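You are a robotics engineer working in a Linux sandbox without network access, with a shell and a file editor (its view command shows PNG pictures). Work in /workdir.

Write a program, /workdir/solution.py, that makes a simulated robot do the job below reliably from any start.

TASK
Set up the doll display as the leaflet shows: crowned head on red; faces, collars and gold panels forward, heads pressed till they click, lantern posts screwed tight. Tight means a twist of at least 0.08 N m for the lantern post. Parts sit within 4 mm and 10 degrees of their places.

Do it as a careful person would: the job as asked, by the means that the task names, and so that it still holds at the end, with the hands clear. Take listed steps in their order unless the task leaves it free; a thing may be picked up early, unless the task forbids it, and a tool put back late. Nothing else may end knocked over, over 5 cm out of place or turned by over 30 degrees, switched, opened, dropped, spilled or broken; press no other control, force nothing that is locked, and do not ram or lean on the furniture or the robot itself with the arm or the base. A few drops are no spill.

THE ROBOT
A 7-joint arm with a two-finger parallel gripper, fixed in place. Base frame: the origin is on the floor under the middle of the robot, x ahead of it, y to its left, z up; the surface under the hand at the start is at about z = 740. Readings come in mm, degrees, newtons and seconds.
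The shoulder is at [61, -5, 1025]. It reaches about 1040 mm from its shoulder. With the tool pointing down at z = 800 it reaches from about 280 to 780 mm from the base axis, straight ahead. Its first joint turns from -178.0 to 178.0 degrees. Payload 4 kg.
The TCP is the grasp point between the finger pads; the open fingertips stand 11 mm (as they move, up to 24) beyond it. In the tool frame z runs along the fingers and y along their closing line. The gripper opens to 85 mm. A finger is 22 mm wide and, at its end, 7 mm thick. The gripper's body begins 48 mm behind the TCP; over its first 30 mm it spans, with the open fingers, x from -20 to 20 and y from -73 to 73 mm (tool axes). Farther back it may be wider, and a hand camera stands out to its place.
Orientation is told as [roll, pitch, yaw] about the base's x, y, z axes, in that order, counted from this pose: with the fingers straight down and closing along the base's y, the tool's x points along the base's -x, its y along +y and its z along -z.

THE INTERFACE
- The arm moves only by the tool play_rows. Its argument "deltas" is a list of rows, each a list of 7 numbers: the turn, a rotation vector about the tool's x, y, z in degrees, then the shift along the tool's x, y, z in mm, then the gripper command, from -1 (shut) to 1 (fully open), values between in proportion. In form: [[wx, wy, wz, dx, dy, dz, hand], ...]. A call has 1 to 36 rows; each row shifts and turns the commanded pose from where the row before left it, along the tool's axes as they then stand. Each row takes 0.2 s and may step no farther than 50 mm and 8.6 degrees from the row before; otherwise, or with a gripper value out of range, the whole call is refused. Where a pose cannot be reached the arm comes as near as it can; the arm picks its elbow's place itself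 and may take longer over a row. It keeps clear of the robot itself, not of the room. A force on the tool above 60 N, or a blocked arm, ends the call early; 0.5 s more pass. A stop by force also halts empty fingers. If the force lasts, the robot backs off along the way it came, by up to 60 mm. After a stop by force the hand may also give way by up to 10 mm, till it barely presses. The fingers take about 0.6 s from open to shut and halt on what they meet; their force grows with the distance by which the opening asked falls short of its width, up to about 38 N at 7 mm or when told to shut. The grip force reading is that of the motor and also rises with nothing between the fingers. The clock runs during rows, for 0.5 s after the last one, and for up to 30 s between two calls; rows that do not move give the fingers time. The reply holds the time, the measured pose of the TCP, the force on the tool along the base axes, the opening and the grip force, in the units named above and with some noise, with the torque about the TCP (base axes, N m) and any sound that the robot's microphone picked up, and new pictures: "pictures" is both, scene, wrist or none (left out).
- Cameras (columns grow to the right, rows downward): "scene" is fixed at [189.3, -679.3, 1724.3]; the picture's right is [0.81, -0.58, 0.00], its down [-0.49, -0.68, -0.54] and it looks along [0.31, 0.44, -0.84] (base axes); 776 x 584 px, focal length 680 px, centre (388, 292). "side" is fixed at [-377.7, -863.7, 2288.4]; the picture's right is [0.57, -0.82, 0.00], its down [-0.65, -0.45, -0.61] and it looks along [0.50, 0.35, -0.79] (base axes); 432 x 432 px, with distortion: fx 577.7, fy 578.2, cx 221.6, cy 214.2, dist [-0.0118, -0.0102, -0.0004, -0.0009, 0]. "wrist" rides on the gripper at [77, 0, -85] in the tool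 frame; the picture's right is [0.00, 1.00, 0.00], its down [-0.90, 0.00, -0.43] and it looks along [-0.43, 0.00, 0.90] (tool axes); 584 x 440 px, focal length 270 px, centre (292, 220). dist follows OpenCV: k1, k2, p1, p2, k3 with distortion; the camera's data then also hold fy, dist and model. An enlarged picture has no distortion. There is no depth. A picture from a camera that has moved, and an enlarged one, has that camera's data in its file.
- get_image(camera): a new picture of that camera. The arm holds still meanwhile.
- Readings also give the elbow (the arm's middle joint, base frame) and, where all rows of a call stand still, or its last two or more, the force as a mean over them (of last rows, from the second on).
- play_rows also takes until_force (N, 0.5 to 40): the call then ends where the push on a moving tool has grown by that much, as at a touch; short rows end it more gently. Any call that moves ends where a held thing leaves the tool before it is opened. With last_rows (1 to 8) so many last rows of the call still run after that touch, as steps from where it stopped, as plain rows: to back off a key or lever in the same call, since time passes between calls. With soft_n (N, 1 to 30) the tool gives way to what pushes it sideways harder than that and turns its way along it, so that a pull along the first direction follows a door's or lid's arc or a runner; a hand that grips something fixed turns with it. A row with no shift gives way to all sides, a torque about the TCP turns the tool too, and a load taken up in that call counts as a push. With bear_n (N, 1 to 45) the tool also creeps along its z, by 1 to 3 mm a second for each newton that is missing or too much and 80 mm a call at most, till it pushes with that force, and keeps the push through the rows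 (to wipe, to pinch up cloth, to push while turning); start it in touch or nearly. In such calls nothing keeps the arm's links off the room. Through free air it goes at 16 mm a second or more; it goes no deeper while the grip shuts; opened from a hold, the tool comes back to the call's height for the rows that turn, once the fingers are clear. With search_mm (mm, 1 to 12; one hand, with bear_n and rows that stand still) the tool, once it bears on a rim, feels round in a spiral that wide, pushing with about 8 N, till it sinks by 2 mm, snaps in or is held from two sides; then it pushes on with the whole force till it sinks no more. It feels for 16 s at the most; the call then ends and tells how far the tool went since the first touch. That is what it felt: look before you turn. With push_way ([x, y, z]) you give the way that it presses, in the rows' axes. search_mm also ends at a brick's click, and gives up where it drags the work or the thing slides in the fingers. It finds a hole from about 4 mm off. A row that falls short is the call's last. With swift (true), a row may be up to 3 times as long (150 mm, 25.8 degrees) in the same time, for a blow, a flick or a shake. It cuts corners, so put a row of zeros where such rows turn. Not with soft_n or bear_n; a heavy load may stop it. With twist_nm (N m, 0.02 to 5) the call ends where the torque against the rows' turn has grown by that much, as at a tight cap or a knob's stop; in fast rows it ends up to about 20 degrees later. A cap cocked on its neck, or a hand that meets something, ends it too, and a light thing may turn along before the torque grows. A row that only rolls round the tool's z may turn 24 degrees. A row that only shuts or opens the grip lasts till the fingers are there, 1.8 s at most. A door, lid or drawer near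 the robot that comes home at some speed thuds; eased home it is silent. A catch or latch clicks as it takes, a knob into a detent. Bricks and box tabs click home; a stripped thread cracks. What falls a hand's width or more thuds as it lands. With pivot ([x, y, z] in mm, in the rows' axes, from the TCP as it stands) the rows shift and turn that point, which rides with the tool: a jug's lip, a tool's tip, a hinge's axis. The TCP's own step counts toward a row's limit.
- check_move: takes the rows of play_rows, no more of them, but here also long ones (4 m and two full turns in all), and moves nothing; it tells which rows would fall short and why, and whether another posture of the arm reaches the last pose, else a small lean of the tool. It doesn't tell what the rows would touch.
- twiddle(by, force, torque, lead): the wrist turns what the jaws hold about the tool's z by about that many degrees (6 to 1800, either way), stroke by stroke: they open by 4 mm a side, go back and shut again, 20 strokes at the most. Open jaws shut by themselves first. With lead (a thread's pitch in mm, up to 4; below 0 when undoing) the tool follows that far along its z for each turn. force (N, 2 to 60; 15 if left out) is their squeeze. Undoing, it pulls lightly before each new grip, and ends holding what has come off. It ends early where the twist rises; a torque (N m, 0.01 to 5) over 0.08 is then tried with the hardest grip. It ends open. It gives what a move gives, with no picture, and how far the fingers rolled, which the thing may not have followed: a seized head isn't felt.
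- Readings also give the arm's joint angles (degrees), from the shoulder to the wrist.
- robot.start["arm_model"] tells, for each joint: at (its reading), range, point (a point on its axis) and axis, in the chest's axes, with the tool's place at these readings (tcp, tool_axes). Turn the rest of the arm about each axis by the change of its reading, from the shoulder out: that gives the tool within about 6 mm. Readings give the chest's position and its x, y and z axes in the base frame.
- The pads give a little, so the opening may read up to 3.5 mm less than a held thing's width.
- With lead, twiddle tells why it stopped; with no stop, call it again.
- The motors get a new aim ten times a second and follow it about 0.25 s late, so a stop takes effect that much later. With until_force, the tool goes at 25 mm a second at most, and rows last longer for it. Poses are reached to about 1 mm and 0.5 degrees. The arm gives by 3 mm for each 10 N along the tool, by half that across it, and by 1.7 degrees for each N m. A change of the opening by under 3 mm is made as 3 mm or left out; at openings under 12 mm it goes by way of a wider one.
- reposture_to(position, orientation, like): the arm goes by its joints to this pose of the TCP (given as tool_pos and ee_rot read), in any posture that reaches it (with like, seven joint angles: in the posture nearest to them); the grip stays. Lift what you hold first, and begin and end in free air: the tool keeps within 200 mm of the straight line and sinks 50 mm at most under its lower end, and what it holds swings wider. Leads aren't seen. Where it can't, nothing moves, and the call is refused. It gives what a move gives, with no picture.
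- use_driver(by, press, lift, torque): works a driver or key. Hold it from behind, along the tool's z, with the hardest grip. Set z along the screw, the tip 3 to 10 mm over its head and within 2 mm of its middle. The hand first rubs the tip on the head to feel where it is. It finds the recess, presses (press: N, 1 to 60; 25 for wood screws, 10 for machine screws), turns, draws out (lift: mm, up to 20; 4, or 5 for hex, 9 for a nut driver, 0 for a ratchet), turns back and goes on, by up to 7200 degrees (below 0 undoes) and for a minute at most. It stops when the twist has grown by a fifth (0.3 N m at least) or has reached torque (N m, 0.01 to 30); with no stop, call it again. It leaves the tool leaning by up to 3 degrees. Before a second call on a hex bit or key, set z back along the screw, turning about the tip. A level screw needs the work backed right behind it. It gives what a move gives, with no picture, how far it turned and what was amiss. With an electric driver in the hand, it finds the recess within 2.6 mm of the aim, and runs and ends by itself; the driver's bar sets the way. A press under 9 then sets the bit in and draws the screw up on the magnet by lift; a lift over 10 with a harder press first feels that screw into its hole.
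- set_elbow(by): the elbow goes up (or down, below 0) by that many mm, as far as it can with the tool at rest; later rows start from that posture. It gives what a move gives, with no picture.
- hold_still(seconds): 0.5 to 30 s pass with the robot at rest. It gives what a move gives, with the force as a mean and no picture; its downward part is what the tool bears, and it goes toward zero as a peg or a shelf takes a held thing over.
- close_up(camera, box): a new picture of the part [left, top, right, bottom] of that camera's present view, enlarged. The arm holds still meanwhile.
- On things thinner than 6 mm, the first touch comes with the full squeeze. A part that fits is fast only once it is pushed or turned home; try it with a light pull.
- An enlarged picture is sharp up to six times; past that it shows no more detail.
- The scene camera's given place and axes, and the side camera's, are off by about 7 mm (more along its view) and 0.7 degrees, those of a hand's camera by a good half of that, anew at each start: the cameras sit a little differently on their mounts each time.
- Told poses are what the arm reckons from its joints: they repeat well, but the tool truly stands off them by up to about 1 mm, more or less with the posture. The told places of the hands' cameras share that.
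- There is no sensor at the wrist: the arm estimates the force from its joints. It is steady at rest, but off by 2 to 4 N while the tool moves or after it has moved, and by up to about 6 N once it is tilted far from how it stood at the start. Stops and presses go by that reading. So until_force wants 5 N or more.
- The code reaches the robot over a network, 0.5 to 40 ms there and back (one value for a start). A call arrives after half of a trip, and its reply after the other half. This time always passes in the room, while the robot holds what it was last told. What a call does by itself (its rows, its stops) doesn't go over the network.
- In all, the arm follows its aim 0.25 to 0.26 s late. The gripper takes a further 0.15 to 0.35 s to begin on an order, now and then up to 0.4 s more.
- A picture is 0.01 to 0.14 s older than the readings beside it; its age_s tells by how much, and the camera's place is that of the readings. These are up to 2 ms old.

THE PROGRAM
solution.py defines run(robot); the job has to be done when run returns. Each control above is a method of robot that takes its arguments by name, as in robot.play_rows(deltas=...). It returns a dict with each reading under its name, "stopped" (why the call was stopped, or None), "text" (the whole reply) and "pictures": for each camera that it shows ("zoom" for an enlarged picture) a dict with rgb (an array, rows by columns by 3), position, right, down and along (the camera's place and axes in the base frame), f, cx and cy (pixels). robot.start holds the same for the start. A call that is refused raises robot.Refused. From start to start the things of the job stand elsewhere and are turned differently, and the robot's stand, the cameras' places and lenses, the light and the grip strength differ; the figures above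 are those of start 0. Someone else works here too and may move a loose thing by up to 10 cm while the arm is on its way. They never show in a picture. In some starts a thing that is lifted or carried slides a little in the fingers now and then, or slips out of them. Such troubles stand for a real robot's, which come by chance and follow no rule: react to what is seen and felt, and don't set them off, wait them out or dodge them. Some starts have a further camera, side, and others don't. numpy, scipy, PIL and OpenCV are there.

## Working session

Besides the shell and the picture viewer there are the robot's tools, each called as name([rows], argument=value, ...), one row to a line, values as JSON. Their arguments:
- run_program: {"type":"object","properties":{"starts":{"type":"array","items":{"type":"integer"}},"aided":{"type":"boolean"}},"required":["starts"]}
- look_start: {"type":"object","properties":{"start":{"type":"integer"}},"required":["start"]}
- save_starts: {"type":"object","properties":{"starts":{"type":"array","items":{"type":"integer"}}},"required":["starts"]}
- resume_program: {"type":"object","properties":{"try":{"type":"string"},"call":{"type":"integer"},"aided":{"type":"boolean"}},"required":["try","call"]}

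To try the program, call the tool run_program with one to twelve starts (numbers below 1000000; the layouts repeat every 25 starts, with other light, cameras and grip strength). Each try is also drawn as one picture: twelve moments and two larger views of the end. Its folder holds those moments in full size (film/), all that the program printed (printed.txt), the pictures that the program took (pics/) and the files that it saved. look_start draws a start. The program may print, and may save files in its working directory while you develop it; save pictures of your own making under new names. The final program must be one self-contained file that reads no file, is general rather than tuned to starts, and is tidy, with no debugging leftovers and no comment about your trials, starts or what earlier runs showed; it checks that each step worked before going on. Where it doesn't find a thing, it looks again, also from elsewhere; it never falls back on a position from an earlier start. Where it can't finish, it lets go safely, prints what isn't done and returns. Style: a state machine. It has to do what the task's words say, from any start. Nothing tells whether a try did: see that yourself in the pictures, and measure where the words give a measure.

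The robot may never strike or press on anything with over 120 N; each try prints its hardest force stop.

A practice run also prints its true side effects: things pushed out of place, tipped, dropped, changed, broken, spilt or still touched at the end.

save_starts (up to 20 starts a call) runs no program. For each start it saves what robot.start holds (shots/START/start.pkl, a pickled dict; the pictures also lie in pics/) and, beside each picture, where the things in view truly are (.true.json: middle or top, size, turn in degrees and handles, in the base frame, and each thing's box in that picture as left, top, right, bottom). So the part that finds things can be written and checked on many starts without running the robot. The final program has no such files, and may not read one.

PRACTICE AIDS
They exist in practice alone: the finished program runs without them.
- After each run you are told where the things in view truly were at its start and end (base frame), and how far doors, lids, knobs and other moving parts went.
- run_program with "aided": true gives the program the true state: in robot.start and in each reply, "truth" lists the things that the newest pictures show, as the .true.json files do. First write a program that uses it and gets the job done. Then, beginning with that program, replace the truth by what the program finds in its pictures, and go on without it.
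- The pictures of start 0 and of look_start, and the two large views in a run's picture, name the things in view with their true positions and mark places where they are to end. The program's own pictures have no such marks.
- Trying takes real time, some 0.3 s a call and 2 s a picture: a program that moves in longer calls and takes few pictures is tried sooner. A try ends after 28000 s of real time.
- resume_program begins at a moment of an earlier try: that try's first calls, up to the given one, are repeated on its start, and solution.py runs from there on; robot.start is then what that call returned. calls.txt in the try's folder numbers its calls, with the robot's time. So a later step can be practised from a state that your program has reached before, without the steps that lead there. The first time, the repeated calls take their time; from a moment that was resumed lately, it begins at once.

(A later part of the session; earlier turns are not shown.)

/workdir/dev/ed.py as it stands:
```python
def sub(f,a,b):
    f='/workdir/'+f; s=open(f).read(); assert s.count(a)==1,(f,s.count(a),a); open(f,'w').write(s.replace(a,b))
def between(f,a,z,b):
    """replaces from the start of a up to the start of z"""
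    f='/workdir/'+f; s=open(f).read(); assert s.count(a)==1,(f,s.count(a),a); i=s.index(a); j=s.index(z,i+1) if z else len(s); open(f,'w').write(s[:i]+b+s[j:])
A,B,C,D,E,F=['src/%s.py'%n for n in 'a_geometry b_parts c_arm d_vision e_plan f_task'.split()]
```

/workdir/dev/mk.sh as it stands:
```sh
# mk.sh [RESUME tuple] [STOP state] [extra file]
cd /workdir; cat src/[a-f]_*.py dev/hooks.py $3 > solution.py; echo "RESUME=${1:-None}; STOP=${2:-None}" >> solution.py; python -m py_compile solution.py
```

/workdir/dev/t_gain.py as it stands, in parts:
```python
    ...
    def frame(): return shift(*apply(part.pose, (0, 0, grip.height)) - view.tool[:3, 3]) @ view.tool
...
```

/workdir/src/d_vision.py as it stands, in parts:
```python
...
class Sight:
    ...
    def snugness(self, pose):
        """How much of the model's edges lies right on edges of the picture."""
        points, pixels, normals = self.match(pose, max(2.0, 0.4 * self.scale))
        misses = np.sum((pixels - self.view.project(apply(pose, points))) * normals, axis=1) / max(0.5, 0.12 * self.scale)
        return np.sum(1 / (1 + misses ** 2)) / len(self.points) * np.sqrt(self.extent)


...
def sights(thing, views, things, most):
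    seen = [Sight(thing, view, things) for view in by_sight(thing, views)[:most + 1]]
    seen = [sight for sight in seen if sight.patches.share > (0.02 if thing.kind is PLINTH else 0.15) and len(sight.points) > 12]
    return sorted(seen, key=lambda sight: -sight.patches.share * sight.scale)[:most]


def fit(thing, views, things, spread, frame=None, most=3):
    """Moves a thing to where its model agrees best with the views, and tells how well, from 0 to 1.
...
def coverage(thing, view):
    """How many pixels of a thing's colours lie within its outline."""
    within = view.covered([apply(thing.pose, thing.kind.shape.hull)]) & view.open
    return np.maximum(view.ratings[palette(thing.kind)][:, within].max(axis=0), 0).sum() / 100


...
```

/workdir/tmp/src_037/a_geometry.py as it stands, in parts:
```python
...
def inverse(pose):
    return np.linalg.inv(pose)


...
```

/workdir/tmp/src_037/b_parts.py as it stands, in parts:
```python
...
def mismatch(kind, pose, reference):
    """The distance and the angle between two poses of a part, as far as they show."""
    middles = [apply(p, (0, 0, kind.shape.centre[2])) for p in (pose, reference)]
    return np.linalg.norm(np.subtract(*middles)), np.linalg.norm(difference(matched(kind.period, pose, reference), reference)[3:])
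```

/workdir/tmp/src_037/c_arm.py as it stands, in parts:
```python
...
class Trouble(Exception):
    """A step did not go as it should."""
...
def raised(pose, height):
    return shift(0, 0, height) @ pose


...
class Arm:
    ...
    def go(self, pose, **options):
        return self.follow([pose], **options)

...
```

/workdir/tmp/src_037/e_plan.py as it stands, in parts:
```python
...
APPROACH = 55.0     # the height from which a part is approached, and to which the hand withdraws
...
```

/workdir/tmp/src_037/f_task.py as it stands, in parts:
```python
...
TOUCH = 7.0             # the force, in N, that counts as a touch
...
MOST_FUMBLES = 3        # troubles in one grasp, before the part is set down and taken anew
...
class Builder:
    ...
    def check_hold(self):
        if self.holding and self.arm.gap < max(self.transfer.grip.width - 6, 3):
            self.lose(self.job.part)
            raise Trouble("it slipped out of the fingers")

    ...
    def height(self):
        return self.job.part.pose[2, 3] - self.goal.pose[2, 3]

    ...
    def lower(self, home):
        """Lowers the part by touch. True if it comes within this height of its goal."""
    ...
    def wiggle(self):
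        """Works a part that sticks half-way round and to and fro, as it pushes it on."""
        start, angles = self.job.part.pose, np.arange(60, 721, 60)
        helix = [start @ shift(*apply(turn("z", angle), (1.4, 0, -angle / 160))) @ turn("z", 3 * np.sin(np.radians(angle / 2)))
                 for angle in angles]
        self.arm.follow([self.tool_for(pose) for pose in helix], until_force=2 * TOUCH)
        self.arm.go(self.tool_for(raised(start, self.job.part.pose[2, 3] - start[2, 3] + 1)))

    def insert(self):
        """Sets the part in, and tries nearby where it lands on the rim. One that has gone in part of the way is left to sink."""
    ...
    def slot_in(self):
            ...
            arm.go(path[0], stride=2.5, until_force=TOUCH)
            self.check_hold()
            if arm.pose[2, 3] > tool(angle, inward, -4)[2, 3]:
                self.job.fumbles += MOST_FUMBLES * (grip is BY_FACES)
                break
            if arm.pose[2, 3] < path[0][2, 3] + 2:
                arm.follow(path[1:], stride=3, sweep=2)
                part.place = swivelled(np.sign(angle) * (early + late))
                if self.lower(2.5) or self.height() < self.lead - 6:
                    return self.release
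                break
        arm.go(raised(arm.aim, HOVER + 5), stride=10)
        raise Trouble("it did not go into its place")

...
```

```bash
cd /workdir; cat > /tmp/e.py <<'EOF'
import sys;sys.path.insert(0,'dev')
from ed import *
between(D,'    for guess, spreads, odds in [(pivot','    _, quality, part.pose = max(results','''    for guess, spreads in [(pivot, [tight]), (pivot, [near])] + [(move, [wide, near]) for move in moves]:
        part.pose = guess @ inverse(pivot) @ start
        for spread in spreads:
            quality = fit(part, [view], things, spread, frame())
        moved = np.linalg.norm((frame() - pivot)[:3, 3]) / 2, mismatch(part.kind, part.pose, start)[1] / 4
        odds = (1 + 0.4 * np.exp(-np.dot(moved, moved))) * coverage(part, view) ** 0.7
        for sight in sights(part, [view], things, 1):
            results.append((odds * quality * sight.snugness(part.pose), quality, part.pose))
''')
between(F,'    def lower(self, home):','    def wiggle(self):','''    def lower(self, home):
        """Lowers the part by touch. True if it comes within this height of its goal."""
        for force in (TOUCH, TOUCH, TOUCH + 5):
            self.arm.go(raised(self.arm.aim, -self.height() - 3), stride=2.5, until_force=force)
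            self.check_hold()
            if self.height() < home or abs(self.height() - self.lead) < 1.2:
                break
        if self.height() < -2.5 and self.goal.holder and self.arm.go(raised(self.arm.aim, -5), stride=2.5, until_force=TOUCH):
            self.arm.go(raised(self.arm.aim, APPROACH), stride=20)
            self.job.fumbles += MOST_FUMBLES
            raise Trouble("it met nothing where its seat is")
        return self.height() < home

''')
between(F,'            if self.height() < -2.5 and self.goal.holder and arm.go(','            if self.height() < max(home, self.lead - 4.5)','')
EOF
python /tmp/e.py; sed -n '/def insert/,/def slot_in/p' src/f_task.py; cat src/c_arm.py
```

```text
    def insert(self):
        """Sets the part in, and tries nearby where it lands on the rim. One that has gone in part of the way is left to sink."""
        arm, kind, final = self.arm, self.job.kind, self.goal.holder is self.plinth
        along, home = self.goal.pose[:3, 3] - (arm.pose @ self.camera.mount)[:3, 3], kind.proud * final + 2.5
        arm.clicked = False
        for poke in POKES:
            goal = shift(*apply(turn("z", heading(along)), (*poke, 0))) @ self.goal.pose
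            arm.settle(raised(self.tool_for(goal), self.lead + 3), stride=10, until_force=2 * TOUCH)
            if not self.lower(home) and self.height() < self.lead - 1.2:
                self.wiggle()
                self.lower(home)
            if self.height() < max(home, self.lead - 4.5) or self.goal.holder is None:
                return self.press if kind in HEADS and final else self.release
            arm.go(raised(arm.aim, max(self.lead + 3 - self.height(), 3)), stride=10)
        raise Trouble("it did not go into its place")

    def slot_in(self):


# ---------------------------------------------------------------------------- the arm
# A posture holds the joints 1, 2, 4, 5, 6 and 7, with the elbow in the arm's upright plane.

SHOULDER = np.array([60.0, 0.0, 1024.7])
UPPER_ARM, FOREARM, WRIST = 420.8, 314.3, 309.5
LIMITS = np.array([[-110, 0, 11, -125, 14, -172], [130, 110, 138, 125, 110, 172]], float)
FULL_GAP = 85.0
FOREARM_BOX = np.array([[(-48, 0, -FOREARM), (48, 48, 0)]])
FLIP = turn("y", 180)
CAMERA = shift(77, 0, -85) @ turn("y", -25.52) @ turn("z", 90)


class Trouble(Exception):
    """A step did not go as it should."""


def tool_at(point, yaw, pitch=0.0):
    """The tool's pose; with a positive pitch the fingers swing toward the camera's side."""
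    return shift(*point) @ turn("z", yaw) @ turn("y", pitch) @ FLIP


def raised(pose, height):
    return shift(0, 0, height) @ pose


def posture(pose):
    """The posture that gives this pose of the tool, or comes nearest to it; or those of many poses."""
    wrist = pose[..., :3, 3] - WRIST * pose[..., :3, 2] - SHOULDER
    span = np.clip(np.linalg.norm(wrist, axis=-1), UPPER_ARM - FOREARM + 1, UPPER_ARM + FOREARM - 1e-3)
    swing = heading(wrist)
    elbow = np.degrees(np.arccos((span ** 2 - UPPER_ARM ** 2 - FOREARM ** 2) / (2 * UPPER_ARM * FOREARM)))
    lift = np.degrees(np.arctan2(np.hypot(wrist[..., 0], wrist[..., 1]), wrist[..., 2])
                      - np.arccos((UPPER_ARM ** 2 + span ** 2 - FOREARM ** 2) / (2 * UPPER_ARM * span)))
    hand = turn("y", -lift - elbow) @ turn("z", -swing) @ pose
    return np.stack([swing, lift, elbow, -heading(hand[..., 2]), lean(hand), -heading(hand[..., 2, :2] * [1, -1])], axis=-1)


def forearm_pose(q, third=0.0):
    elbow = shift(*SHOULDER) @ turn("z", q[0]) @ turn("y", q[1]) @ shift(0, 0, UPPER_ARM) @ turn("z", -third)
    return elbow @ turn("y", q[2]) @ shift(0, 0, FOREARM)


def tool_pose(q, third=0.0):
    return forearm_pose(q, third) @ turn("z", -q[3]) @ turn("y", q[4]) @ turn("z", 180 - q[5]) @ shift(0, 0, WRIST)


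def strain(pose):
    """How near a pose comes to the joints' limits; infinite beyond them."""
    share = np.abs(2 * (posture(pose) - LIMITS[0]) / (LIMITS[1] - LIMITS[0]) - 1)
    return np.where(share.max(axis=-1) > 1, np.inf, np.sum(share[..., 2:] ** 4 + 1.5 * share[..., 2:] ** 16, axis=-1))


def fingertip(gap):
    """How far the fingertips stand beyond the TCP."""
    return np.sqrt(57.15 ** 2 - (37.6 - (FULL_GAP - gap) / 2) ** 2) - 32


def hand_boxes(gap):
    """The hand as boxes (low and high corner) in the tool's frame; all are mirrored in y."""
    y, z = gap / 2, fingertip(gap)
    return np.array([[(-11, y, z - 38), (11, y + 7.5, z)],
                     [(-13, y + 4, z - 38), (13, y + 14, z - 9)],
                     [(-20, y + 2, z - 58), (20, y + 33, z - 37)],
                     [(-22, 0, -105), (22, 62 + gap / 6, z - 52)],
                     [(-64, 0, -140), (46, 44, -78)],
                     [(46, 0, -125), (106, 20, -74)],
                     [(40, 0, -205), (92, 53, -130)],
                     [(-58, 0, -370), (58, 58, -130)]], float)


class Arm:
    """Moves the robot by poses, and keeps its latest readings."""

    def __init__(self, robot):
        self.robot, self.opening, self.clicked = robot, FULL_GAP, False
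        self.read(robot.start)
        self.aim = self.pose

    def read(self, reply):
        self.reply, self.gap, self.joints = reply, reply["finger_gap"], np.array(reply["joint angles"])
        self.clicked |= any(sound in str(reply.get("heard")) for sound in ("snap", "click"))
        self.pose = shift(*reply["tool_pos"])
        self.pose[:3, :3] = Rotation.from_euler("xyz", reply["ee_rot"], degrees=True).as_matrix() @ FLIP[:3, :3]

    def follow(self, path, stride=48.0, sweep=8.4, rest=0, **options):
        """Goes straight from pose to pose. False if a force or a twist ended the move early."""
        rows, at, hand = [], self.aim, float(2 * self.opening / FULL_GAP - 1)
        for pose in path:
            step = difference(pose, at)
            count = int(max(np.linalg.norm(step[:3]) / stride, np.linalg.norm(step[3:]) / sweep)) + 1
            for _ in range(count):
                local = step.reshape(2, 3)[::-1] @ at[:3, :3] / count
                rows.append(local.ravel().tolist() + [hand])
                at = nudged(at, step / count)
        rows += [[0.0] * 6 + [hand]] * rest
        for first in range(0, len(rows), 36):
            self.read(self.robot.play_rows(deltas=rows[first:first + 36], **options))
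            short = any(key.startswith("out of reach") for key in self.reply)
            if short or self.reply["stopped"]:
                self.aim = self.pose
                if short:
                    raise Trouble("a pose was out of reach")
                return False
        # The robot does not tell its commanded pose, so the one kept here is drawn toward the readings.
        self.aim = nudged(at, (1.0 if "bear_n" in options else 0.25) * difference(self.pose, at))
        return True

    def go(self, pose, **options):
        return self.follow([pose], **options)

    def settle(self, pose, **options):
        """Goes to a pose, and corrects what it misses it by."""
        if self.go(pose, **options) and np.abs(difference(self.pose, pose)).max() > 0.5:
            self.aim = self.pose
            self.go(pose)

    def set_fingers(self, gap, rest=1):
        self.opening = min(gap, FULL_GAP)
        self.follow([], rest=rest)

    def twist(self, point):
        """The torque on the tool about the vertical through a point."""
        return (self.reply["torque"] + np.cross(self.pose[:3, 3] - point, self.reply["contact_force"]) / 1000)[2]

    @property
    def wound(self):
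        """How far the wrist's joints are off the plain posture."""
        return np.abs(self.joints[4:] - posture(self.pose)[3:]).max()

    def straighten(self):
        """Brings the elbow back into the arm's upright plane."""
        if self.wound > 22:
            self.read(self.robot.set_elbow(by=200))
            self.aim = self.pose

    def picture(self, box=None):
        """A picture of the hand camera, or an enlarged part of one."""
        reply = self.robot.get_image(camera="wrist") if box is None else self.robot.close_up(camera="wrist", box=box)
        if "tool_pos" in reply:
            self.read(reply)
        return reply["pictures"]["wrist" if box is None else "zoom"]

    def reposture(self, q):
        """Goes into a posture by the joints, in short steps."""
        goal = np.insert(q, 2, 0)
        for joints in np.linspace(self.joints, goal, int(np.abs(goal - self.joints).max() / 50) + 2)[1:]:
            pose = tool_pose(np.delete(joints, 2), joints[2])
            orientation = Rotation.from_matrix((pose @ FLIP)[:3, :3]).as_euler("xyz", degrees=True)
            self.read(self.robot.reposture_to(position=pose[:3, 3].tolist(), orientation=orientation.tolist(), like=joints.tolist()))
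            self.aim = self.pose
```

```bash
cd /workdir; cat > /tmp/e.py <<'EOF'
import sys;sys.path.insert(0,'dev')
from ed import *
between(F,'        if self.height() < -2.5 and self.goal.holder and self.arm.go(','    def wiggle(self):','''        return self.height() < home

    def meets_nothing(self):
        """Whether a part that has been lowered goes on past its seat; if so, it is raised again."""
        if self.height() < -2.5 and self.goal.holder and self.arm.go(raised(self.arm.aim, -5), stride=2.5, until_force=TOUCH):
            print(f"{self.job.kind.name}: it met nothing where its seat is")
            self.arm.go(raised(self.arm.aim, APPROACH), stride=20)
            return True
        return False

''')
sub(F,'''                self.lower(home)
            if self.height() < max(home''','''                self.lower(home)
            if self.meets_nothing():
                return self.put_down
            if self.height() < max(home''')
sub(F,'''self.height() < self.lead - 6:
                    return self.release''','''self.height() < self.lead - 6:
                    return self.put_down if self.meets_nothing() else self.release''')
EOF
python /tmp/e.py; grep -h -B1 "== release screen" runs/03[0167]*/log.txt | grep play_ | sed 's/.*play_ [0-9.]* //' | awk -F'[][]' '{split($2,a," "); printf "%s ", a[3]}'; echo; cat dev/all.sh; bash dev/all.sh 2>&1 | cut -c1-150 | tail -30
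```

```text
-0.2 -0.2 0.2 0.8 0.9 0.3 0.2 0.6 0.3 -0.1 0.3 0.1 0.1 0.1 0.3 0.5 5.2 5.6 0.3 -0.1 -0.1 0.3 0.3 0.2 0.3 -0.3 0. -0.1 0.4 0.1 0.8 0.7 0.1 -0.3 -0.1 -1.2 3.9 0.1 -0.2 0.1 0.3 0.1 -0.8 -0.2 0. 0.3 0.2 0. -0.2 -0. -0.1 -1.1 0.4 0.3 0. -0.1 0.6 0.5 0.2 -0. 0.2 0.2 0.4 0.1 0.5 -0. 0. 10.8 0. 6.7 -0.1 0.4 4.7 -1.1 0.1 0.2 -0.1 0.3 3.5 0.1 4.9 4.2 -0.1 -0.1 0. 0. 0.1 2.3 6.3 -0.6 0.5 0. 0.3 0.1 -0. 0.4 5.4 0.7 -3.6 0.6 -0.1 0.3 0.5 -0.4 0.9 -0.1 -0.1 
cd /workdir/dev; (python dry.py ${1:-0} $(seq 0 2 24) > /tmp/d0.txt 2>&1 & python dry.py ${1:-0} $(seq 1 2 23) > /tmp/d1.txt 2>&1; wait); cat /tmp/d0.txt /tmp/d1.txt | sort -n | cut -c1-220
0 ok sim 576 cpu 6 least 2.1 grip lantern post | park  post 91; lean 5 x2; lean 4 front 42@-32 42@34 41@1 47@0 41@0 43@-54
1 ok sim 524 cpu 5 least 1.3 press crowned head | lean 5 x3 front 42@-21 42@-29 47@0 41@0 43@0 43@-42
2 ok sim 599 cpu 8 least 1.6 insert green tree | park  head 90; lean 5 x3 front 41@3 41@7 40@2 41@0 36@0 40@17
3 ok sim 565 cpu 5 least 2.1 grip lantern post | lean 5 x3 front 42@-31 42@34 41@1 47@0 41@0 43@-53
4 FAIL sim 404 cpu 8 least 2.0 grip lantern post | park  post 91; !plan crowned head: there is no room to grasp it front 41@-22
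5 ok sim 537 cpu 5 least 2.7 grip lantern post | lean 5 x3 front 42@-24 41@-8 47@-2 41@-4 43@-3 43@-46
6 ok sim 616 cpu 6 least 1.9 grip blue body | park  post 91; lean 5 x2; lean 4 front 40@7 40@-4 40@2 40@2 41@0 40@8
7 ok sim 622 cpu 9 least 2.1 grip lantern post | park  post 91; park  head block x2; lean 5w; lean 5 x2 front 40@5 40@1 41@-3 43@-2 41@-1 40@2
8 ok sim 553 cpu 6 least 0.6 press capped head | lean 5 x3 front 42@32 42@23 47@1 41@3 43@2 43@45
9 ok sim 547 cpu 6 least 3.0 grip capped head | park  post 91; park  head block; lean 5w; lean 5 x2 front 41@-1 41@-4 43@1 40@-2 40@-1 41@-3
10 ok sim 560 cpu 8 least 1.9 grip capped head | park  head 90; lean 5 x3 front 42@-19 41@-2 47@0 41@0 43@1 43@-40
11 ok sim 571 cpu 9 least 3.0 grip lantern post | park  post 91; park  head 90; lean 5 x3 front 42@-36 42@30 41@-2 47@0 41@-2 43@53
12 ok sim 615 cpu 8 least 1.8 press capped head | park  post 91; park  head 90; lean 5 x3 front 41@-32 42@35 41@1 47@0 41@2 41@-36
13 ok sim 543 cpu 5 least 2.4 grip lantern post | lean 5 x3 front 41@-35 42@32 41@0 47@0 41@-1 41@37
14 ok sim 658 cpu 7 least -0.1 insert mat | park mat 0; park  head block; lean 5 x3 front 40@20 40@9 40@-4 40@3 41@14 40@21
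15 ok sim 594 cpu 5 least 2.7 grip lantern post | lean 5w; lean 5 x2 front 40@0 40@-3 39@0 43@3 41@2 40@-1
16 ok sim 552 cpu 6 least 3.0 grip lantern post | park  head 90; lean 5 x3 front 42@-31 42@35 41@2 47@0 41@1 43@-53
17 ok sim 545 cpu 5 least 2.9 grip lantern post | lean 4; lean 5 x2 front 41@-22 42@-29 47@0 41@-1 43@0 41@-26
18 ok sim 505 cpu 5 least 2.1 grip lantern post | lean 5w; lean 5; lean 4 front 41@36 41@28 41@-4 41@5 43@3 41@31
19 ok sim 658 cpu 10 least 1.7 grip capped head | park  post 91; park  head 90; lean 5 x3 front 40@3 40@0 48@0 43@0 42@0 40@2
20 ok sim 592 cpu 10 least 2.1 grip lantern post | park  post 91 x2; lean 5 x3 front 41@36 41@27 48@-1 48@1 43@4 41@32
21 ok sim 618 cpu 7 least 1.6 grip capped head | park  post 91; lean 5 x3 front 41@-3 40@1 36@0 40@-2 40@-3 40@3
22 ok sim 610 cpu 9 least 1.8 grip crowned head | pluck; park  post 91; park  head 90; lean 5 x3 front 41@-31 41@36 41@2 47@0 41@2 41@-35
23 ok sim 563 cpu 6 least 2.1 grip lantern post | park  post 91; lean 5w; lean 5 x2 front 42@-26 42@-34 48@2 48@-1 43@-4 43@-48
24 ok sim 691 cpu 10 least 1.2 grip crowned head | park  head 90; lean 5 x2; lean 4 front 40@78 40@-79 16@-9 12@0 16@9 40@94
```

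```bash
cd /workdir; bash dev/mk.sh; grep -c INJECT solution.py
```

```text
0
```

run_program(starts=[226,228,231,234,236,238,239,241,243,244,245,247])

```text
start 226: the program ran to its end; ended at 797 s after 501 calls; force stops 0; side effects: none; picture: runs/038_start226/film.png
truly, at the start (base frame, mm): doll plinth middle [582.0, 120.0, 768.0], turned -89.0 degrees; screen panel middle [660.0, 386.0, 806.0], turned -106.0 degrees; screen panel middle [708.0, 373.0, 806.0], turned -106.0 degrees; screen panel middle [756.0, 359.0, 806.0], turned -106.0 degrees; rush mat middle [518.0, 449.0, 747.0], turned -138.0 degrees; blue doll body middle [469.0, 357.0, 761.0], turned -150.0 degrees; tree tub middle [442.0, 119.0, 753.0], turned 95.0 degrees; green toy tree middle [464.0, -340.0, 775.0], turned 54.0 degrees; lantern globe middle [362.0, -47.0, 757.0], turned 1.0 degrees; rush mat middle [383.0, 254.0, 747.0], turned 30.0 degrees; red doll body middle [350.0, 355.0, 761.0], turned -130.0 degrees; tree tub middle [434.0, -178.0, 753.0], turned -170.0 degrees; pink toy tree middle [640.0, -247.0, 775.0], turned 126.0 degrees; lantern globe middle [439.0, -113.0, 757.0], turned 149.0 degrees; capped doll head middle [726.0, 119.0, 754.0], turned 80.0 degrees; lantern post middle [555.0, -293.0, 752.0], turned -80.0 degrees
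truly, at the end (base frame, mm): doll plinth middle [582.0, 120.0, 768.0], turned -90.0 degrees; screen panel middle [635.0, 33.0, 827.0], turned -110.0 degrees; screen panel middle [651.0, 120.0, 827.0], turned -90.0 degrees; screen panel middle [637.0, 209.0, 826.0], turned -70.0 degrees; rush mat middle [590.0, 163.0, 771.0], turned -89.0 degrees; blue doll body middle [590.0, 162.0, 799.0], turned -90.0 degrees; tree tub middle [522.0, 38.0, 777.0], turned 76.0 degrees; green toy tree middle [522.0, 202.0, 809.0], turned 111.0 degrees; lantern globe middle [574.0, -12.0, 845.0], turned 34.0 degrees; rush mat middle [590.0, 78.0, 771.0], turned 91.0 degrees; red doll body middle [590.0, 78.0, 799.0], turned -90.0 degrees; tree tub middle [521.0, 202.0, 777.0], turned -128.0 degrees; pink toy tree middle [523.0, 38.0, 809.0], turned 159.0 degrees; lantern globe middle [572.0, 253.0, 845.0], turned -174.0 degrees; capped doll head middle [590.0, 162.0, 840.0], turned -89.0 degrees; lantern post middle [573.0, 253.0, 806.0], turned 121.0 degrees
The display is set up.

start 228: the program ran to its end; ended at 850 s after 513 calls; force stops 0; side effects: none; picture: runs/038_start228/film.png
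truly, at the start (base frame, mm): doll plinth middle [412.0, 379.0, 768.0], turned -44.0 degrees; screen panel middle [199.0, 545.0, 806.0], turned -23.0 degrees; screen panel middle [218.0, 591.0, 806.0], turned -23.0 degrees; screen panel middle [237.0, 637.0, 806.0], turned -23.0 degrees; rush mat middle [538.0, 615.0, 747.0], turned 108.0 degrees; blue doll body middle [254.0, 310.0, 761.0], turned 166.0 degrees; tree tub middle [604.0, -41.0, 753.0], turned 4.0 degrees; green toy tree middle [709.0, 116.0, 775.0], turned 100.0 degrees; lantern globe middle [494.0, 37.0, 757.0], turned -153.0 degrees; rush mat middle [57.0, 557.0, 747.0], turned 45.0 degrees; red doll body middle [185.0, 404.0, 761.0], turned 122.0 degrees; tree tub middle [336.0, 141.0, 753.0], turned 73.0 degrees; pink toy tree middle [646.0, 338.0, 775.0], turned -167.0 degrees; lantern globe middle [285.0, 218.0, 757.0], turned -78.0 degrees; capped doll head middle [509.0, 183.0, 754.0], turned 111.0 degrees; lantern post middle [401.0, 195.0, 752.0], turned 163.0 degrees
truly, at the end (base frame, mm): doll plinth middle [411.0, 378.0, 768.0], turned -44.0 degrees; screen panel middle [514.0, 357.0, 826.0], turned -64.0 degrees; screen panel middle [461.0, 430.0, 826.0], turned -44.0 degrees; screen panel middle [386.0, 477.0, 827.0], turned -24.0 degrees; rush mat middle [387.0, 413.0, 771.0], turned 136.0 degrees; blue doll body middle [387.0, 413.0, 799.0], turned -43.0 degrees; tree tub middle [311.0, 392.0, 777.0], turned 72.0 degrees; green toy tree middle [311.0, 392.0, 809.0], turned 141.0 degrees; lantern globe middle [310.0, 465.0, 845.0], turned -98.0 degrees; rush mat middle [447.0, 355.0, 771.0], turned -44.0 degrees; red doll body middle [447.0, 355.0, 799.0], turned -44.0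 degrees; tree tub middle [429.0, 278.0, 777.0], turned 121.0 degrees; pink toy tree middle [429.0, 279.0, 809.0], turned -164.0 degrees; lantern globe middle [501.0, 280.0, 845.0], turned -119.0 degrees; capped doll head middle [387.0, 413.0, 840.0], turned -44.0 degrees; lantern post middle [310.0, 465.0, 806.0], turned -32.0 degrees
the tub has been moved
The display is set up.

start 231: the program ran to its end; ended at 923 s after 596 calls; force stops 0; side effects: none; picture: runs/038_start231/film.png
truly, at the start (base frame, mm): doll plinth middle [695.0, 178.0, 768.0], turned -168.0 degrees; screen panel middle [537.0, 401.0, 806.0], turned -87.0 degrees; screen panel middle [587.0, 403.0, 806.0], turned -87.0 degrees; screen panel middle [637.0, 405.0, 806.0], turned -87.0 degrees; rush mat middle [811.0, 412.0, 747.0], turned 119.0 degrees; blue doll body middle [696.0, 512.0, 761.0], turned 177.0 degrees; tree tub middle [570.0, -257.0, 753.0], turned 17.0 degrees; green toy tree middle [678.0, -251.0, 775.0], turned 96.0 degrees; lantern globe middle [438.0, -86.0, 757.0], turned -128.0 degrees; rush mat middle [429.0, 468.0, 747.0], turned 28.0 degrees; red doll body middle [648.0, 0.0, 761.0], turned -155.0 degrees; tree tub middle [518.0, -102.0, 753.0], turned -129.0 degrees; pink toy tree middle [385.0, 70.0, 775.0], turned -177.0 degrees; lantern globe middle [470.0, -322.0, 757.0], turned -151.0 degrees; capped doll head middle [482.0, 18.0, 754.0], turned 67.0 degrees; lantern post middle [504.0, -216.0, 752.0], turned -83.0 degrees
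truly, at the end (base frame, mm): doll plinth middle [693.0, 180.0, 768.0], turned -168.0 degrees; screen panel middle [618.0, 108.0, 826.0], turned 172.0 degrees; screen panel middle [708.0, 110.0, 826.0], turned -168.0 degrees; screen panel middle [791.0, 143.0, 826.0], turned -148.0 degrees; rush mat middle [736.0, 181.0, 771.0], turned -168.0 degrees; blue doll body middle [736.0, 181.0, 799.0], turned -169.0 degrees; tree tub middle [762.0, 256.0, 777.0], turned 7.0 degrees; green toy tree middle [762.0, 256.0, 809.0], turned 93.0 degrees; lantern globe middle [561.0, 160.0, 845.0], turned -69.0 degrees; rush mat middle [654.0, 164.0, 771.0], turned 12.0 degrees; red doll body middle [654.0, 164.0, 799.0], turned -168.0 degrees; tree tub middle [601.0, 223.0, 777.0], turned -94.0 degrees; pink toy tree middle [601.0, 223.0, 809.0], turned -112.0 degrees; lantern globe middle [822.0, 215.0, 845.0], turned -179.0 degrees; capped doll head middle [737.0, 181.0, 840.0], turned -166.0 degrees; lantern post middle [822.0, 215.0, 806.0], turned 147.0 degrees
The display is set up.

start 234: the program ran to its end; ended at 855 s after 562 calls; force stops 0; side effects: none; picture: runs/038_start234/film.png
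truly, at the start (base frame, mm): doll plinth middle [549.0, 46.0, 768.0], turned -7.0 degrees; screen panel middle [680.0, 278.0, 806.0], turned -96.0 degrees; screen panel middle [730.0, 273.0, 806.0], turned -96.0 degrees; screen panel middle [780.0, 268.0, 806.0], turned -96.0 degrees; rush mat middle [493.0, 270.0, 747.0], turned -49.0 degrees; blue doll body middle [522.0, 421.0, 761.0], turned -154.0 degrees; tree tub middle [744.0, -105.0, 753.0], turned -7.0 degrees; green toy tree middle [759.0, 143.0, 775.0], turned 108.0 degrees; lantern globe middle [395.0, -293.0, 757.0], turned -134.0 degrees; rush mat middle [678.0, 402.0, 747.0], turned 143.0 degrees; red doll body middle [403.0, 228.0, 761.0], turned -97.0 degrees; tree tub middle [538.0, -108.0, 753.0], turned 102.0 degrees; pink toy tree middle [658.0, -284.0, 775.0], turned 47.0 degrees; lantern globe middle [423.0, -123.0, 757.0], turned 36.0 degrees; capped doll head middle [632.0, -350.0, 754.0], turned 175.0 degrees; lantern post middle [739.0, -293.0, 752.0], turned 44.0 degrees
truly, at the end (base frame, mm): doll plinth middle [548.0, 47.0, 768.0], turned -7.0 degrees; screen panel middle [468.0, 113.0, 826.0], turned 12.0 degrees; screen panel middle [558.0, 121.0, 827.0], turned -7.0 degrees; screen panel middle [643.0, 90.0, 826.0], turned -27.0 degrees; rush mat middle [591.0, 50.0, 771.0], turned -8.0 degrees; blue doll body middle [508.0, 60.0, 799.0], turned -5.0 degrees; tree tub middle [459.0, -2.0, 777.0], turned -2.0 degrees; green toy tree middle [458.0, -2.0, 809.0], turned -176.0 degrees; lantern globe middle [415.0, 56.0, 845.0], turned -79.0 degrees; rush mat middle [508.0, 61.0, 771.0], turned -7.0 degrees; red doll body middle [591.0, 49.0, 799.0], turned -7.0 degrees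; tree tub middle [622.0, -23.0, 777.0], turned 116.0 degrees; pink toy tree middle [623.0, -23.0, 809.0], turned 64.0 degrees; lantern globe middle [679.0, 22.0, 845.0], turned 133.0 degrees; capped doll head middle [508.0, 60.0, 840.0], turned -7.0 degrees; lantern post middle [415.0, 56.0, 806.0], turned -60.0 degrees
the lantern post has been moved
The display is set up.

start 236: the program ran to its end; ended at 849 s after 550 calls; force stops 0; side effects: none; picture: runs/038_start236/film.png
truly, at the start (base frame, mm): doll plinth middle [605.0, -30.0, 768.0], turned -90.0 degrees; screen panel middle [555.0, 266.0, 806.0], turned -111.0 degrees; screen panel middle [601.0, 248.0, 806.0], turned -111.0 degrees; screen panel middle [648.0, 230.0, 806.0], turned -111.0 degrees; rush mat middle [448.0, 302.0, 747.0], turned 42.0 degrees; blue doll body middle [522.0, 442.0, 761.0], turned -144.0 degrees; tree tub middle [758.0, -110.0, 753.0], turned -92.0 degrees; green toy tree middle [384.0, -335.0, 775.0], turned 150.0 degrees; lantern globe middle [478.0, -461.0, 757.0], turned 87.0 degrees; rush mat middle [455.0, 85.0, 747.0], turned 50.0 degrees; red doll body middle [422.0, -19.0, 761.0], turned -143.0 degrees; tree tub middle [476.0, -325.0, 753.0], turned -99.0 degrees; pink toy tree middle [785.0, 9.0, 775.0], turned 7.0 degrees; lantern globe middle [472.0, -258.0, 757.0], turned -44.0 degrees; capped doll head middle [375.0, -264.0, 754.0], turned -19.0 degrees; lantern post middle [754.0, -400.0, 752.0], turned -90.0 degrees
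truly, at the end (base frame, mm): doll plinth middle [605.0, -31.0, 768.0], turned -90.0 degrees; screen panel middle [661.0, 58.0, 826.0], turned -70.0 degrees; screen panel middle [677.0, -30.0, 826.0], turned -90.0 degrees; screen panel middle [661.0, -119.0, 826.0], turned -110.0 degrees; rush mat middle [613.0, 11.0, 771.0], turned 90.0 degrees; blue doll body middle [613.0, 12.0, 799.0], turned -91.0 degrees; tree tub middle [545.0, 52.0, 777.0], turned -86.0 degrees; green toy tree middle [546.0, 52.0, 809.0], turned -154.0 degrees; lantern globe middle [597.0, 103.0, 845.0], turned 140.0 degrees; rush mat middle [613.0, -72.0, 771.0], turned -90.0 degrees; red doll body middle [613.0, -73.0, 799.0], turned -91.0 degrees; tree tub middle [544.0, -113.0, 777.0], turned -66.0 degrees; pink toy tree middle [544.0, -113.0, 809.0], turned -78.0 degrees; lantern globe middle [597.0, -163.0, 845.0], turned -26.0 degrees; capped doll head middle [613.0, 12.0, 840.0], turned -90.0 degrees; lantern post middle [597.0, 102.0, 806.0], turned -95.0 degrees
the crowned head has been moved
The display is set up.

start 238: the program ran to its end; ended at 1420 s after 880 calls; force stops 0; side effects: none; picture: runs/038_start238/film.png
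truly, at the start (base frame, mm): doll plinth middle [613.0, 33.0, 768.0], turned -86.0 degrees; screen panel middle [593.0, 286.0, 806.0], turned -98.0 degrees; screen panel middle [643.0, 278.0, 806.0], turned -98.0 degrees; screen panel middle [692.0, 271.0, 806.0], turned -98.0 degrees; rush mat middle [509.0, 305.0, 747.0], turned 52.0 degrees; blue doll body middle [670.0, 397.0, 761.0], turned 143.0 degrees; tree tub middle [379.0, -120.0, 753.0], turned -79.0 degrees; green toy tree middle [500.0, -408.0, 775.0], turned 178.0 degrees; lantern globe middle [408.0, -199.0, 757.0], turned 90.0 degrees; rush mat middle [540.0, 417.0, 747.0], turned -27.0 degrees; red doll body middle [463.0, 203.0, 761.0], turned -3.0 degrees; tree tub middle [461.0, 54.0, 753.0], turned 124.0 degrees; pink toy tree middle [511.0, -313.0, 775.0], turned 4.0 degrees; lantern globe middle [719.0, -400.0, 757.0], turned 73.0 degrees; capped doll head middle [725.0, -325.0, 754.0], turned 149.0 degrees; lantern post middle [475.0, -218.0, 752.0], turned 62.0 degrees
truly, at the end (base frame, mm): doll plinth middle [635.0, 52.0, 768.0], turned -88.0 degrees; screen panel middle [514.0, -484.0, 743.0], turned 152.0 degrees; screen panel middle [703.0, 54.0, 827.0], turned -88.0 degrees; screen panel middle [691.0, -33.0, 827.0], turned -108.0 degrees; rush mat middle [644.0, 10.0, 771.0], turned -88.0 degrees; blue doll body middle [641.0, 94.0, 799.0], turned -90.0 degrees; tree tub middle [580.0, -33.0, 779.0], turned -69.0 degrees; green toy tree middle [562.0, 130.0, 808.0], turned -129.0 degrees; lantern globe middle [631.0, -82.0, 845.0], turned 109.0 degrees; rush mat middle [641.0, 94.0, 771.0], turned 92.0 degrees; red doll body middle [644.0, 10.0, 799.0], turned -87.0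 degrees; tree tub middle [569.0, 131.0, 780.0], turned 110.0 degrees; pink toy tree middle [587.0, -33.0, 809.0], turned 44.0 degrees; lantern globe middle [622.0, 184.0, 845.0], turned 60.0 degrees; capped doll head middle [641.0, 94.0, 840.0], turned -89.0 degrees; lantern post middle [621.0, 184.0, 806.0], turned -80.0 degrees
screen panel: it slipped out of the fingers
the screen panel has been moved
screen panel: it does not sit in its place
screen panel: the fingers did not close on it as they should
screen panel: it slipped out of the fingers
Not done: screen panel

start 239: the program ran to its end; ended at 949 s after 600 calls; force stops 0; side effects: none; picture: runs/038_start239/film.png
truly, at the start (base frame, mm): doll plinth middle [734.0, 67.0, 768.0], turned 168.0 degrees; screen panel middle [584.0, 313.0, 806.0], turned -78.0 degrees; screen panel middle [633.0, 323.0, 806.0], turned -78.0 degrees; screen panel middle [682.0, 333.0, 806.0], turned -78.0 degrees; rush mat middle [426.0, 153.0, 747.0], turned -150.0 degrees; blue doll body middle [413.0, 35.0, 761.0], turned -165.0 degrees; tree tub middle [465.0, -229.0, 753.0], turned -5.0 degrees; green toy tree middle [470.0, -295.0, 775.0], turned 32.0 degrees; lantern globe middle [593.0, -294.0, 757.0], turned -60.0 degrees; rush mat middle [777.0, 380.0, 747.0], turned 88.0 degrees; red doll body middle [458.0, 409.0, 761.0], turned 76.0 degrees; tree tub middle [672.0, -315.0, 753.0], turned 59.0 degrees; pink toy tree middle [516.0, -157.0, 775.0], turned -155.0 degrees; lantern globe middle [392.0, -84.0, 757.0], turned -118.0 degrees; capped doll head middle [773.0, -141.0, 754.0], turned 108.0 degrees; lantern post middle [541.0, -397.0, 752.0], turned 163.0 degrees
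truly, at the end (base frame, mm): doll plinth middle [733.0, 68.0, 768.0], turned 168.0 degrees; screen panel middle [636.0, 32.0, 826.0], turned 148.0 degrees; screen panel middle [718.0, -2.0, 826.0], turned 168.0 degrees; screen panel middle [808.0, -5.0, 826.0], turned -172.0 degrees; rush mat middle [691.0, 68.0, 771.0], turned 168.0 degrees; blue doll body middle [773.0, 52.0, 799.0], turned 170.0 degrees; tree tub middle [666.0, 143.0, 777.0], turned 76.0 degrees; green toy tree middle [827.0, 110.0, 809.0], turned 2.0 degrees; lantern globe middle [866.0, 49.0, 845.0], turned 37.0 degrees; rush mat middle [773.0, 52.0, 771.0], turned -11.0 degrees; red doll body middle [691.0, 69.0, 799.0], turned 167.0 degrees; tree tub middle [826.0, 110.0, 777.0], turned 54.0 degrees; pink toy tree middle [666.0, 144.0, 809.0], turned -152.0 degrees; lantern globe middle [605.0, 103.0, 845.0], turned -53.0 degrees; capped doll head middle [773.0, 52.0, 840.0], turned 168.0 degrees; lantern post middle [865.0, 49.0, 806.0], turned -111.0 degrees
The display is set up.

start 241: the program ran to its end; ended at 868 s after 553 calls; force stops 0; side effects: none; picture: runs/038_start241/film.png
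truly, at the start (base frame, mm): doll plinth middle [596.0, 11.0, 768.0], turned -91.0 degrees; screen panel middle [595.0, 287.0, 806.0], turned -106.0 degrees; screen panel middle [643.0, 273.0, 806.0], turned -106.0 degrees; screen panel middle [691.0, 259.0, 806.0], turned -106.0 degrees; rush mat middle [374.0, 258.0, 747.0], turned -87.0 degrees; blue doll body middle [427.0, 110.0, 761.0], turned -79.0 degrees; tree tub middle [421.0, -149.0, 753.0], turned -148.0 degrees; green toy tree middle [612.0, -349.0, 775.0], turned 21.0 degrees; lantern globe middle [431.0, -52.0, 757.0], turned -101.0 degrees; rush mat middle [482.0, 376.0, 747.0], turned -162.0 degrees; red doll body middle [347.0, 135.0, 761.0], turned 129.0 degrees; tree tub middle [350.0, 13.0, 753.0], turned -178.0 degrees; pink toy tree middle [421.0, 21.0, 775.0], turned 57.0 degrees; lantern globe middle [472.0, -290.0, 757.0], turned -7.0 degrees; capped doll head middle [581.0, -450.0, 754.0], turned -22.0 degrees; lantern post middle [388.0, -372.0, 751.0], turned -58.0 degrees
truly, at the end (base frame, mm): doll plinth middle [596.0, 11.0, 768.0], turned -91.0 degrees; screen panel middle [650.0, -78.0, 826.0], turned -111.0 degrees; screen panel middle [668.0, 9.0, 826.0], turned -91.0 degrees; screen panel middle [654.0, 99.0, 826.0], turned -71.0 degrees; rush mat middle [603.0, -31.0, 771.0], turned 89.0 degrees; blue doll body middle [604.0, 53.0, 799.0], turned -91.0 degrees; tree tub middle [538.0, 94.0, 777.0], turned -120.0 degrees; green toy tree middle [538.0, 94.0, 809.0], turned 63.0 degrees; lantern globe middle [585.0, -121.0, 845.0], turned -55.0 degrees; rush mat middle [605.0, 54.0, 771.0], turned -91.0 degrees; red doll body middle [603.0, -31.0, 799.0], turned -91.0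 degrees; tree tub middle [535.0, -70.0, 777.0], turned 179.0 degrees; pink toy tree middle [535.0, -70.0, 809.0], turned 49.0 degrees; lantern globe middle [591.0, 144.0, 845.0], turned 51.0 degrees; capped doll head middle [604.0, 53.0, 840.0], turned -91.0 degrees; lantern post middle [590.0, 144.0, 806.0], turned -64.0 degrees
The display is set up.

start 243: the program ran to its end; ended at 796 s after 504 calls; force stops 0; side effects: none; picture: runs/038_start243/film.png
truly, at the start (base frame, mm): doll plinth middle [665.0, -43.0, 768.0], turned -88.0 degrees; screen panel middle [646.0, 258.0, 806.0], turned -81.0 degrees; screen panel middle [695.0, 266.0, 806.0], turned -81.0 degrees; screen panel middle [745.0, 273.0, 806.0], turned -81.0 degrees; rush mat middle [878.0, 11.0, 747.0], turned -148.0 degrees; blue doll body middle [543.0, 332.0, 761.0], turned -10.0 degrees; tree tub middle [830.0, -101.0, 753.0], turned -32.0 degrees; green toy tree middle [468.0, -442.0, 775.0], turned -94.0 degrees; lantern globe middle [426.0, -195.0, 757.0], turned -148.0 degrees; rush mat middle [481.0, 70.0, 747.0], turned 152.0 degrees; red doll body middle [560.0, 243.0, 761.0], turned 78.0 degrees; tree tub middle [557.0, -300.0, 753.0], turned -137.0 degrees; pink toy tree middle [508.0, -177.0, 775.0], turned 128.0 degrees; lantern globe middle [626.0, -469.0, 757.0], turned 144.0 degrees; capped doll head middle [462.0, -36.0, 754.0], turned 37.0 degrees; lantern post middle [533.0, -69.0, 752.0], turned 65.0 degrees
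truly, at the end (base frame, mm): doll plinth middle [664.0, -42.0, 768.0], turned -88.0 degrees; screen panel middle [714.0, 47.0, 827.0], turned -68.0 degrees; screen panel middle [734.0, -39.0, 827.0], turned -88.0 degrees; screen panel middle [724.0, -128.0, 826.0], turned -108.0 degrees; rush mat middle [671.0, 0.0, 771.0], turned -88.0 degrees; blue doll body middle [671.0, 0.0, 799.0], turned -88.0 degrees; tree tub middle [601.0, 38.0, 777.0], turned 42.0 degrees; green toy tree middle [601.0, 38.0, 809.0], turned -38.0 degrees; lantern globe middle [661.0, -175.0, 845.0], turned -137.0 degrees; rush mat middle [674.0, -84.0, 771.0], turned 92.0 degrees; red doll body middle [674.0, -84.0, 799.0], turned -88.0 degrees; tree tub middle [607.0, -127.0, 777.0], turned -119.0 degrees; pink toy tree middle [607.0, -127.0, 809.0], turned 130.0 degrees; lantern globe middle [652.0, 91.0, 845.0], turned -155.0 degrees; capped doll head middle [671.0, 0.0, 840.0], turned -88.0 degrees; lantern post middle [651.0, 91.0, 806.0], turned 137.0 degrees
The display is set up.

start 244: the program ran to its end; ended at 970 s after 606 calls; force stops 0; side effects: none; picture: runs/038_start244/film.png
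truly, at the start (base frame, mm): doll plinth middle [630.0, -210.0, 768.0], turned -179.0 degrees; screen panel middle [485.0, -45.0, 806.0], turned -91.0 degrees; screen panel middle [535.0, -46.0, 806.0], turned -91.0 degrees; screen panel middle [585.0, -47.0, 806.0], turned -91.0 degrees; rush mat middle [700.0, -55.0, 747.0], turned -77.0 degrees; blue doll body middle [525.0, 89.0, 761.0], turned -13.0 degrees; tree tub middle [365.0, -215.0, 753.0], turned -80.0 degrees; green toy tree middle [575.0, -676.0, 775.0], turned 127.0 degrees; lantern globe middle [418.0, -441.0, 757.0], turned 136.0 degrees; rush mat middle [372.0, 86.0, 747.0], turned -24.0 degrees; red doll body middle [381.0, -142.0, 761.0], turned 126.0 degrees; tree tub middle [603.0, -372.0, 753.0], turned -142.0 degrees; pink toy tree middle [394.0, -563.0, 775.0], turned 108.0 degrees; lantern globe middle [339.0, -749.0, 757.0], turned -133.0 degrees; capped doll head middle [506.0, -383.0, 754.0], turned -131.0 degrees; lantern post middle [280.0, -480.0, 751.0], turned 161.0 degrees
truly, at the end (base frame, mm): doll plinth middle [630.0, -210.0, 768.0], turned -179.0 degrees; screen panel middle [542.0, -267.0, 826.0], turned 161.0 degrees; screen panel middle [630.0, -279.0, 827.0], turned -179.0 degrees; screen panel middle [718.0, -265.0, 826.0], turned -159.0 degrees; rush mat middle [672.0, -218.0, 771.0], turned 1.0 degrees; blue doll body middle [672.0, -218.0, 799.0], turned -179.0 degrees; tree tub middle [547.0, -151.0, 777.0], turned -98.0 degrees; green toy tree middle [711.0, -149.0, 809.0], turned 120.0 degrees; lantern globe middle [497.0, -204.0, 845.0], turned 159.0 degrees; rush mat middle [588.0, -219.0, 771.0], turned 1.0 degrees; red doll body middle [588.0,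 -219.0, 799.0], turned 179.0 degrees; tree tub middle [711.0, -149.0, 777.0], turned -113.0 degrees; pink toy tree middle [547.0, -152.0, 809.0], turned 78.0 degrees; lantern globe middle [763.0, -200.0, 845.0], turned -80.0 degrees; capped doll head middle [672.0, -218.0, 840.0], turned -179.0 degrees; lantern post middle [497.0, -203.0, 806.0], turned -131.0 degrees
The display is set up.

start 245: the program ran to its end; ended at 883 s after 543 calls; force stops 0; side effects: none; picture: runs/038_start245/film.png
truly, at the start (base frame, mm): doll plinth middle [491.0, 375.0, 768.0], turned -43.0 degrees; screen panel middle [279.0, 521.0, 806.0], turned -46.0 degrees; screen panel middle [316.0, 555.0, 806.0], turned -46.0 degrees; screen panel middle [352.0, 590.0, 806.0], turned -46.0 degrees; rush mat middle [423.0, 670.0, 747.0], turned 133.0 degrees; blue doll body middle [138.0, 397.0, 761.0], turned 102.0 degrees; tree tub middle [362.0, 244.0, 753.0], turned 175.0 degrees; green toy tree middle [664.0, -34.0, 775.0], turned 71.0 degrees; lantern globe middle [461.0, 90.0, 757.0], turned 86.0 degrees; rush mat middle [256.0, 391.0, 747.0], turned -112.0 degrees; red doll body middle [330.0, 321.0, 761.0], turned 113.0 degrees; tree tub middle [709.0, 462.0, 753.0], turned -70.0 degrees; pink toy tree middle [738.0, 19.0, 775.0], turned -48.0 degrees; lantern globe middle [446.0, 207.0, 757.0], turned -168.0 degrees; capped doll head middle [607.0, 138.0, 754.0], turned 27.0 degrees; lantern post middle [837.0, 89.0, 752.0], turned -47.0 degrees
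truly, at the end (base frame, mm): doll plinth middle [490.0, 374.0, 768.0], turned -44.0 degrees; screen panel middle [465.0, 475.0, 826.0], turned -24.0 degrees; screen panel middle [540.0, 426.0, 826.0], turned -44.0 degrees; screen panel middle [593.0, 353.0, 826.0], turned -64.0 degrees; rush mat middle [466.0, 409.0, 771.0], turned 137.0 degrees; blue doll body middle [465.0, 409.0, 799.0], turned -44.0 degrees; tree tub middle [509.0, 274.0, 777.0], turned 169.0 degrees; green toy tree middle [390.0, 387.0, 809.0], turned 125.0 degrees; lantern globe middle [581.0, 277.0, 845.0], turned 96.0 degrees; rush mat middle [527.0, 351.0, 771.0], turned 136.0 degrees; red doll body middle [527.0, 351.0, 799.0], turned -44.0 degrees; tree tub middle [390.0, 388.0, 777.0], turned 28.0 degrees; pink toy tree middle [509.0, 274.0, 809.0], turned -19.0 degrees; lantern globe middle [389.0, 461.0, 845.0], turned -149.0 degrees; capped doll head middle [465.0, 409.0, 840.0], turned -43.0 degrees; lantern post middle [389.0, 460.0, 806.0], turned -99.0 degrees
The display is set up.

start 247: the program ran to its end; ended at 970 s after 595 calls; force stops 0; side effects: none; picture: runs/038_start247/film.png
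truly, at the start (base frame, mm): doll plinth middle [424.0, 431.0, 768.0], turned -43.0 degrees; screen panel middle [233.0, 640.0, 806.0], turned -56.0 degrees; screen panel middle [274.0, 668.0, 806.0], turned -56.0 degrees; screen panel middle [316.0, 696.0, 806.0], turned -56.0 degrees; rush mat middle [324.0, 286.0, 747.0], turned -140.0 degrees; blue doll body middle [121.0, 465.0, 761.0], turned -161.0 degrees; tree tub middle [439.0, 179.0, 753.0], turned 0.0 degrees; green toy tree middle [603.0, 148.0, 775.0], turned 33.0 degrees; lantern globe middle [618.0, 2.0, 757.0], turned -22.0 degrees; rush mat middle [90.0, 566.0, 747.0], turned 142.0 degrees; red doll body middle [244.0, 395.0, 761.0], turned 166.0 degrees; tree tub middle [355.0, 192.0, 753.0], turned -73.0 degrees; pink toy tree middle [529.0, 608.0, 775.0], turned 162.0 degrees; lantern globe middle [521.0, 62.0, 757.0], turned -15.0 degrees; capped doll head middle [516.0, 525.0, 754.0], turned -77.0 degrees; lantern post middle [511.0, 161.0, 752.0], turned -142.0 degrees
truly, at the end (base frame, mm): doll plinth middle [425.0, 430.0, 768.0], turned -43.0 degrees; screen panel middle [528.0, 410.0, 826.0], turned -63.0 degrees; screen panel middle [475.0, 482.0, 826.0], turned -43.0 degrees; screen panel middle [399.0, 532.0, 826.0], turned -24.0 degrees; rush mat middle [461.0, 408.0, 771.0], turned 136.0 degrees; blue doll body middle [400.0, 465.0, 799.0], turned -42.0 degrees; tree tub middle [325.0, 443.0, 777.0], turned 30.0 degrees; green toy tree middle [325.0, 443.0, 809.0], turned 74.0 degrees; lantern globe middle [323.0, 515.0, 845.0], turned 37.0 degrees; rush mat middle [400.0, 465.0, 771.0], turned 137.0 degrees; red doll body middle [462.0, 407.0, 799.0], turned -43.0 degrees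; tree tub middle [444.0, 331.0, 777.0], turned -63.0 degrees; pink toy tree middle [444.0, 331.0, 809.0], turned 111.0 degrees; lantern globe middle [516.0, 333.0, 845.0], turned 7.0 degrees; capped doll head middle [400.0, 465.0, 840.0], turned -41.0 degrees; lantern post middle [516.0, 333.0, 806.0], turned 138.0 degrees
capped head: a pose was out of reach
The display is set up.
```

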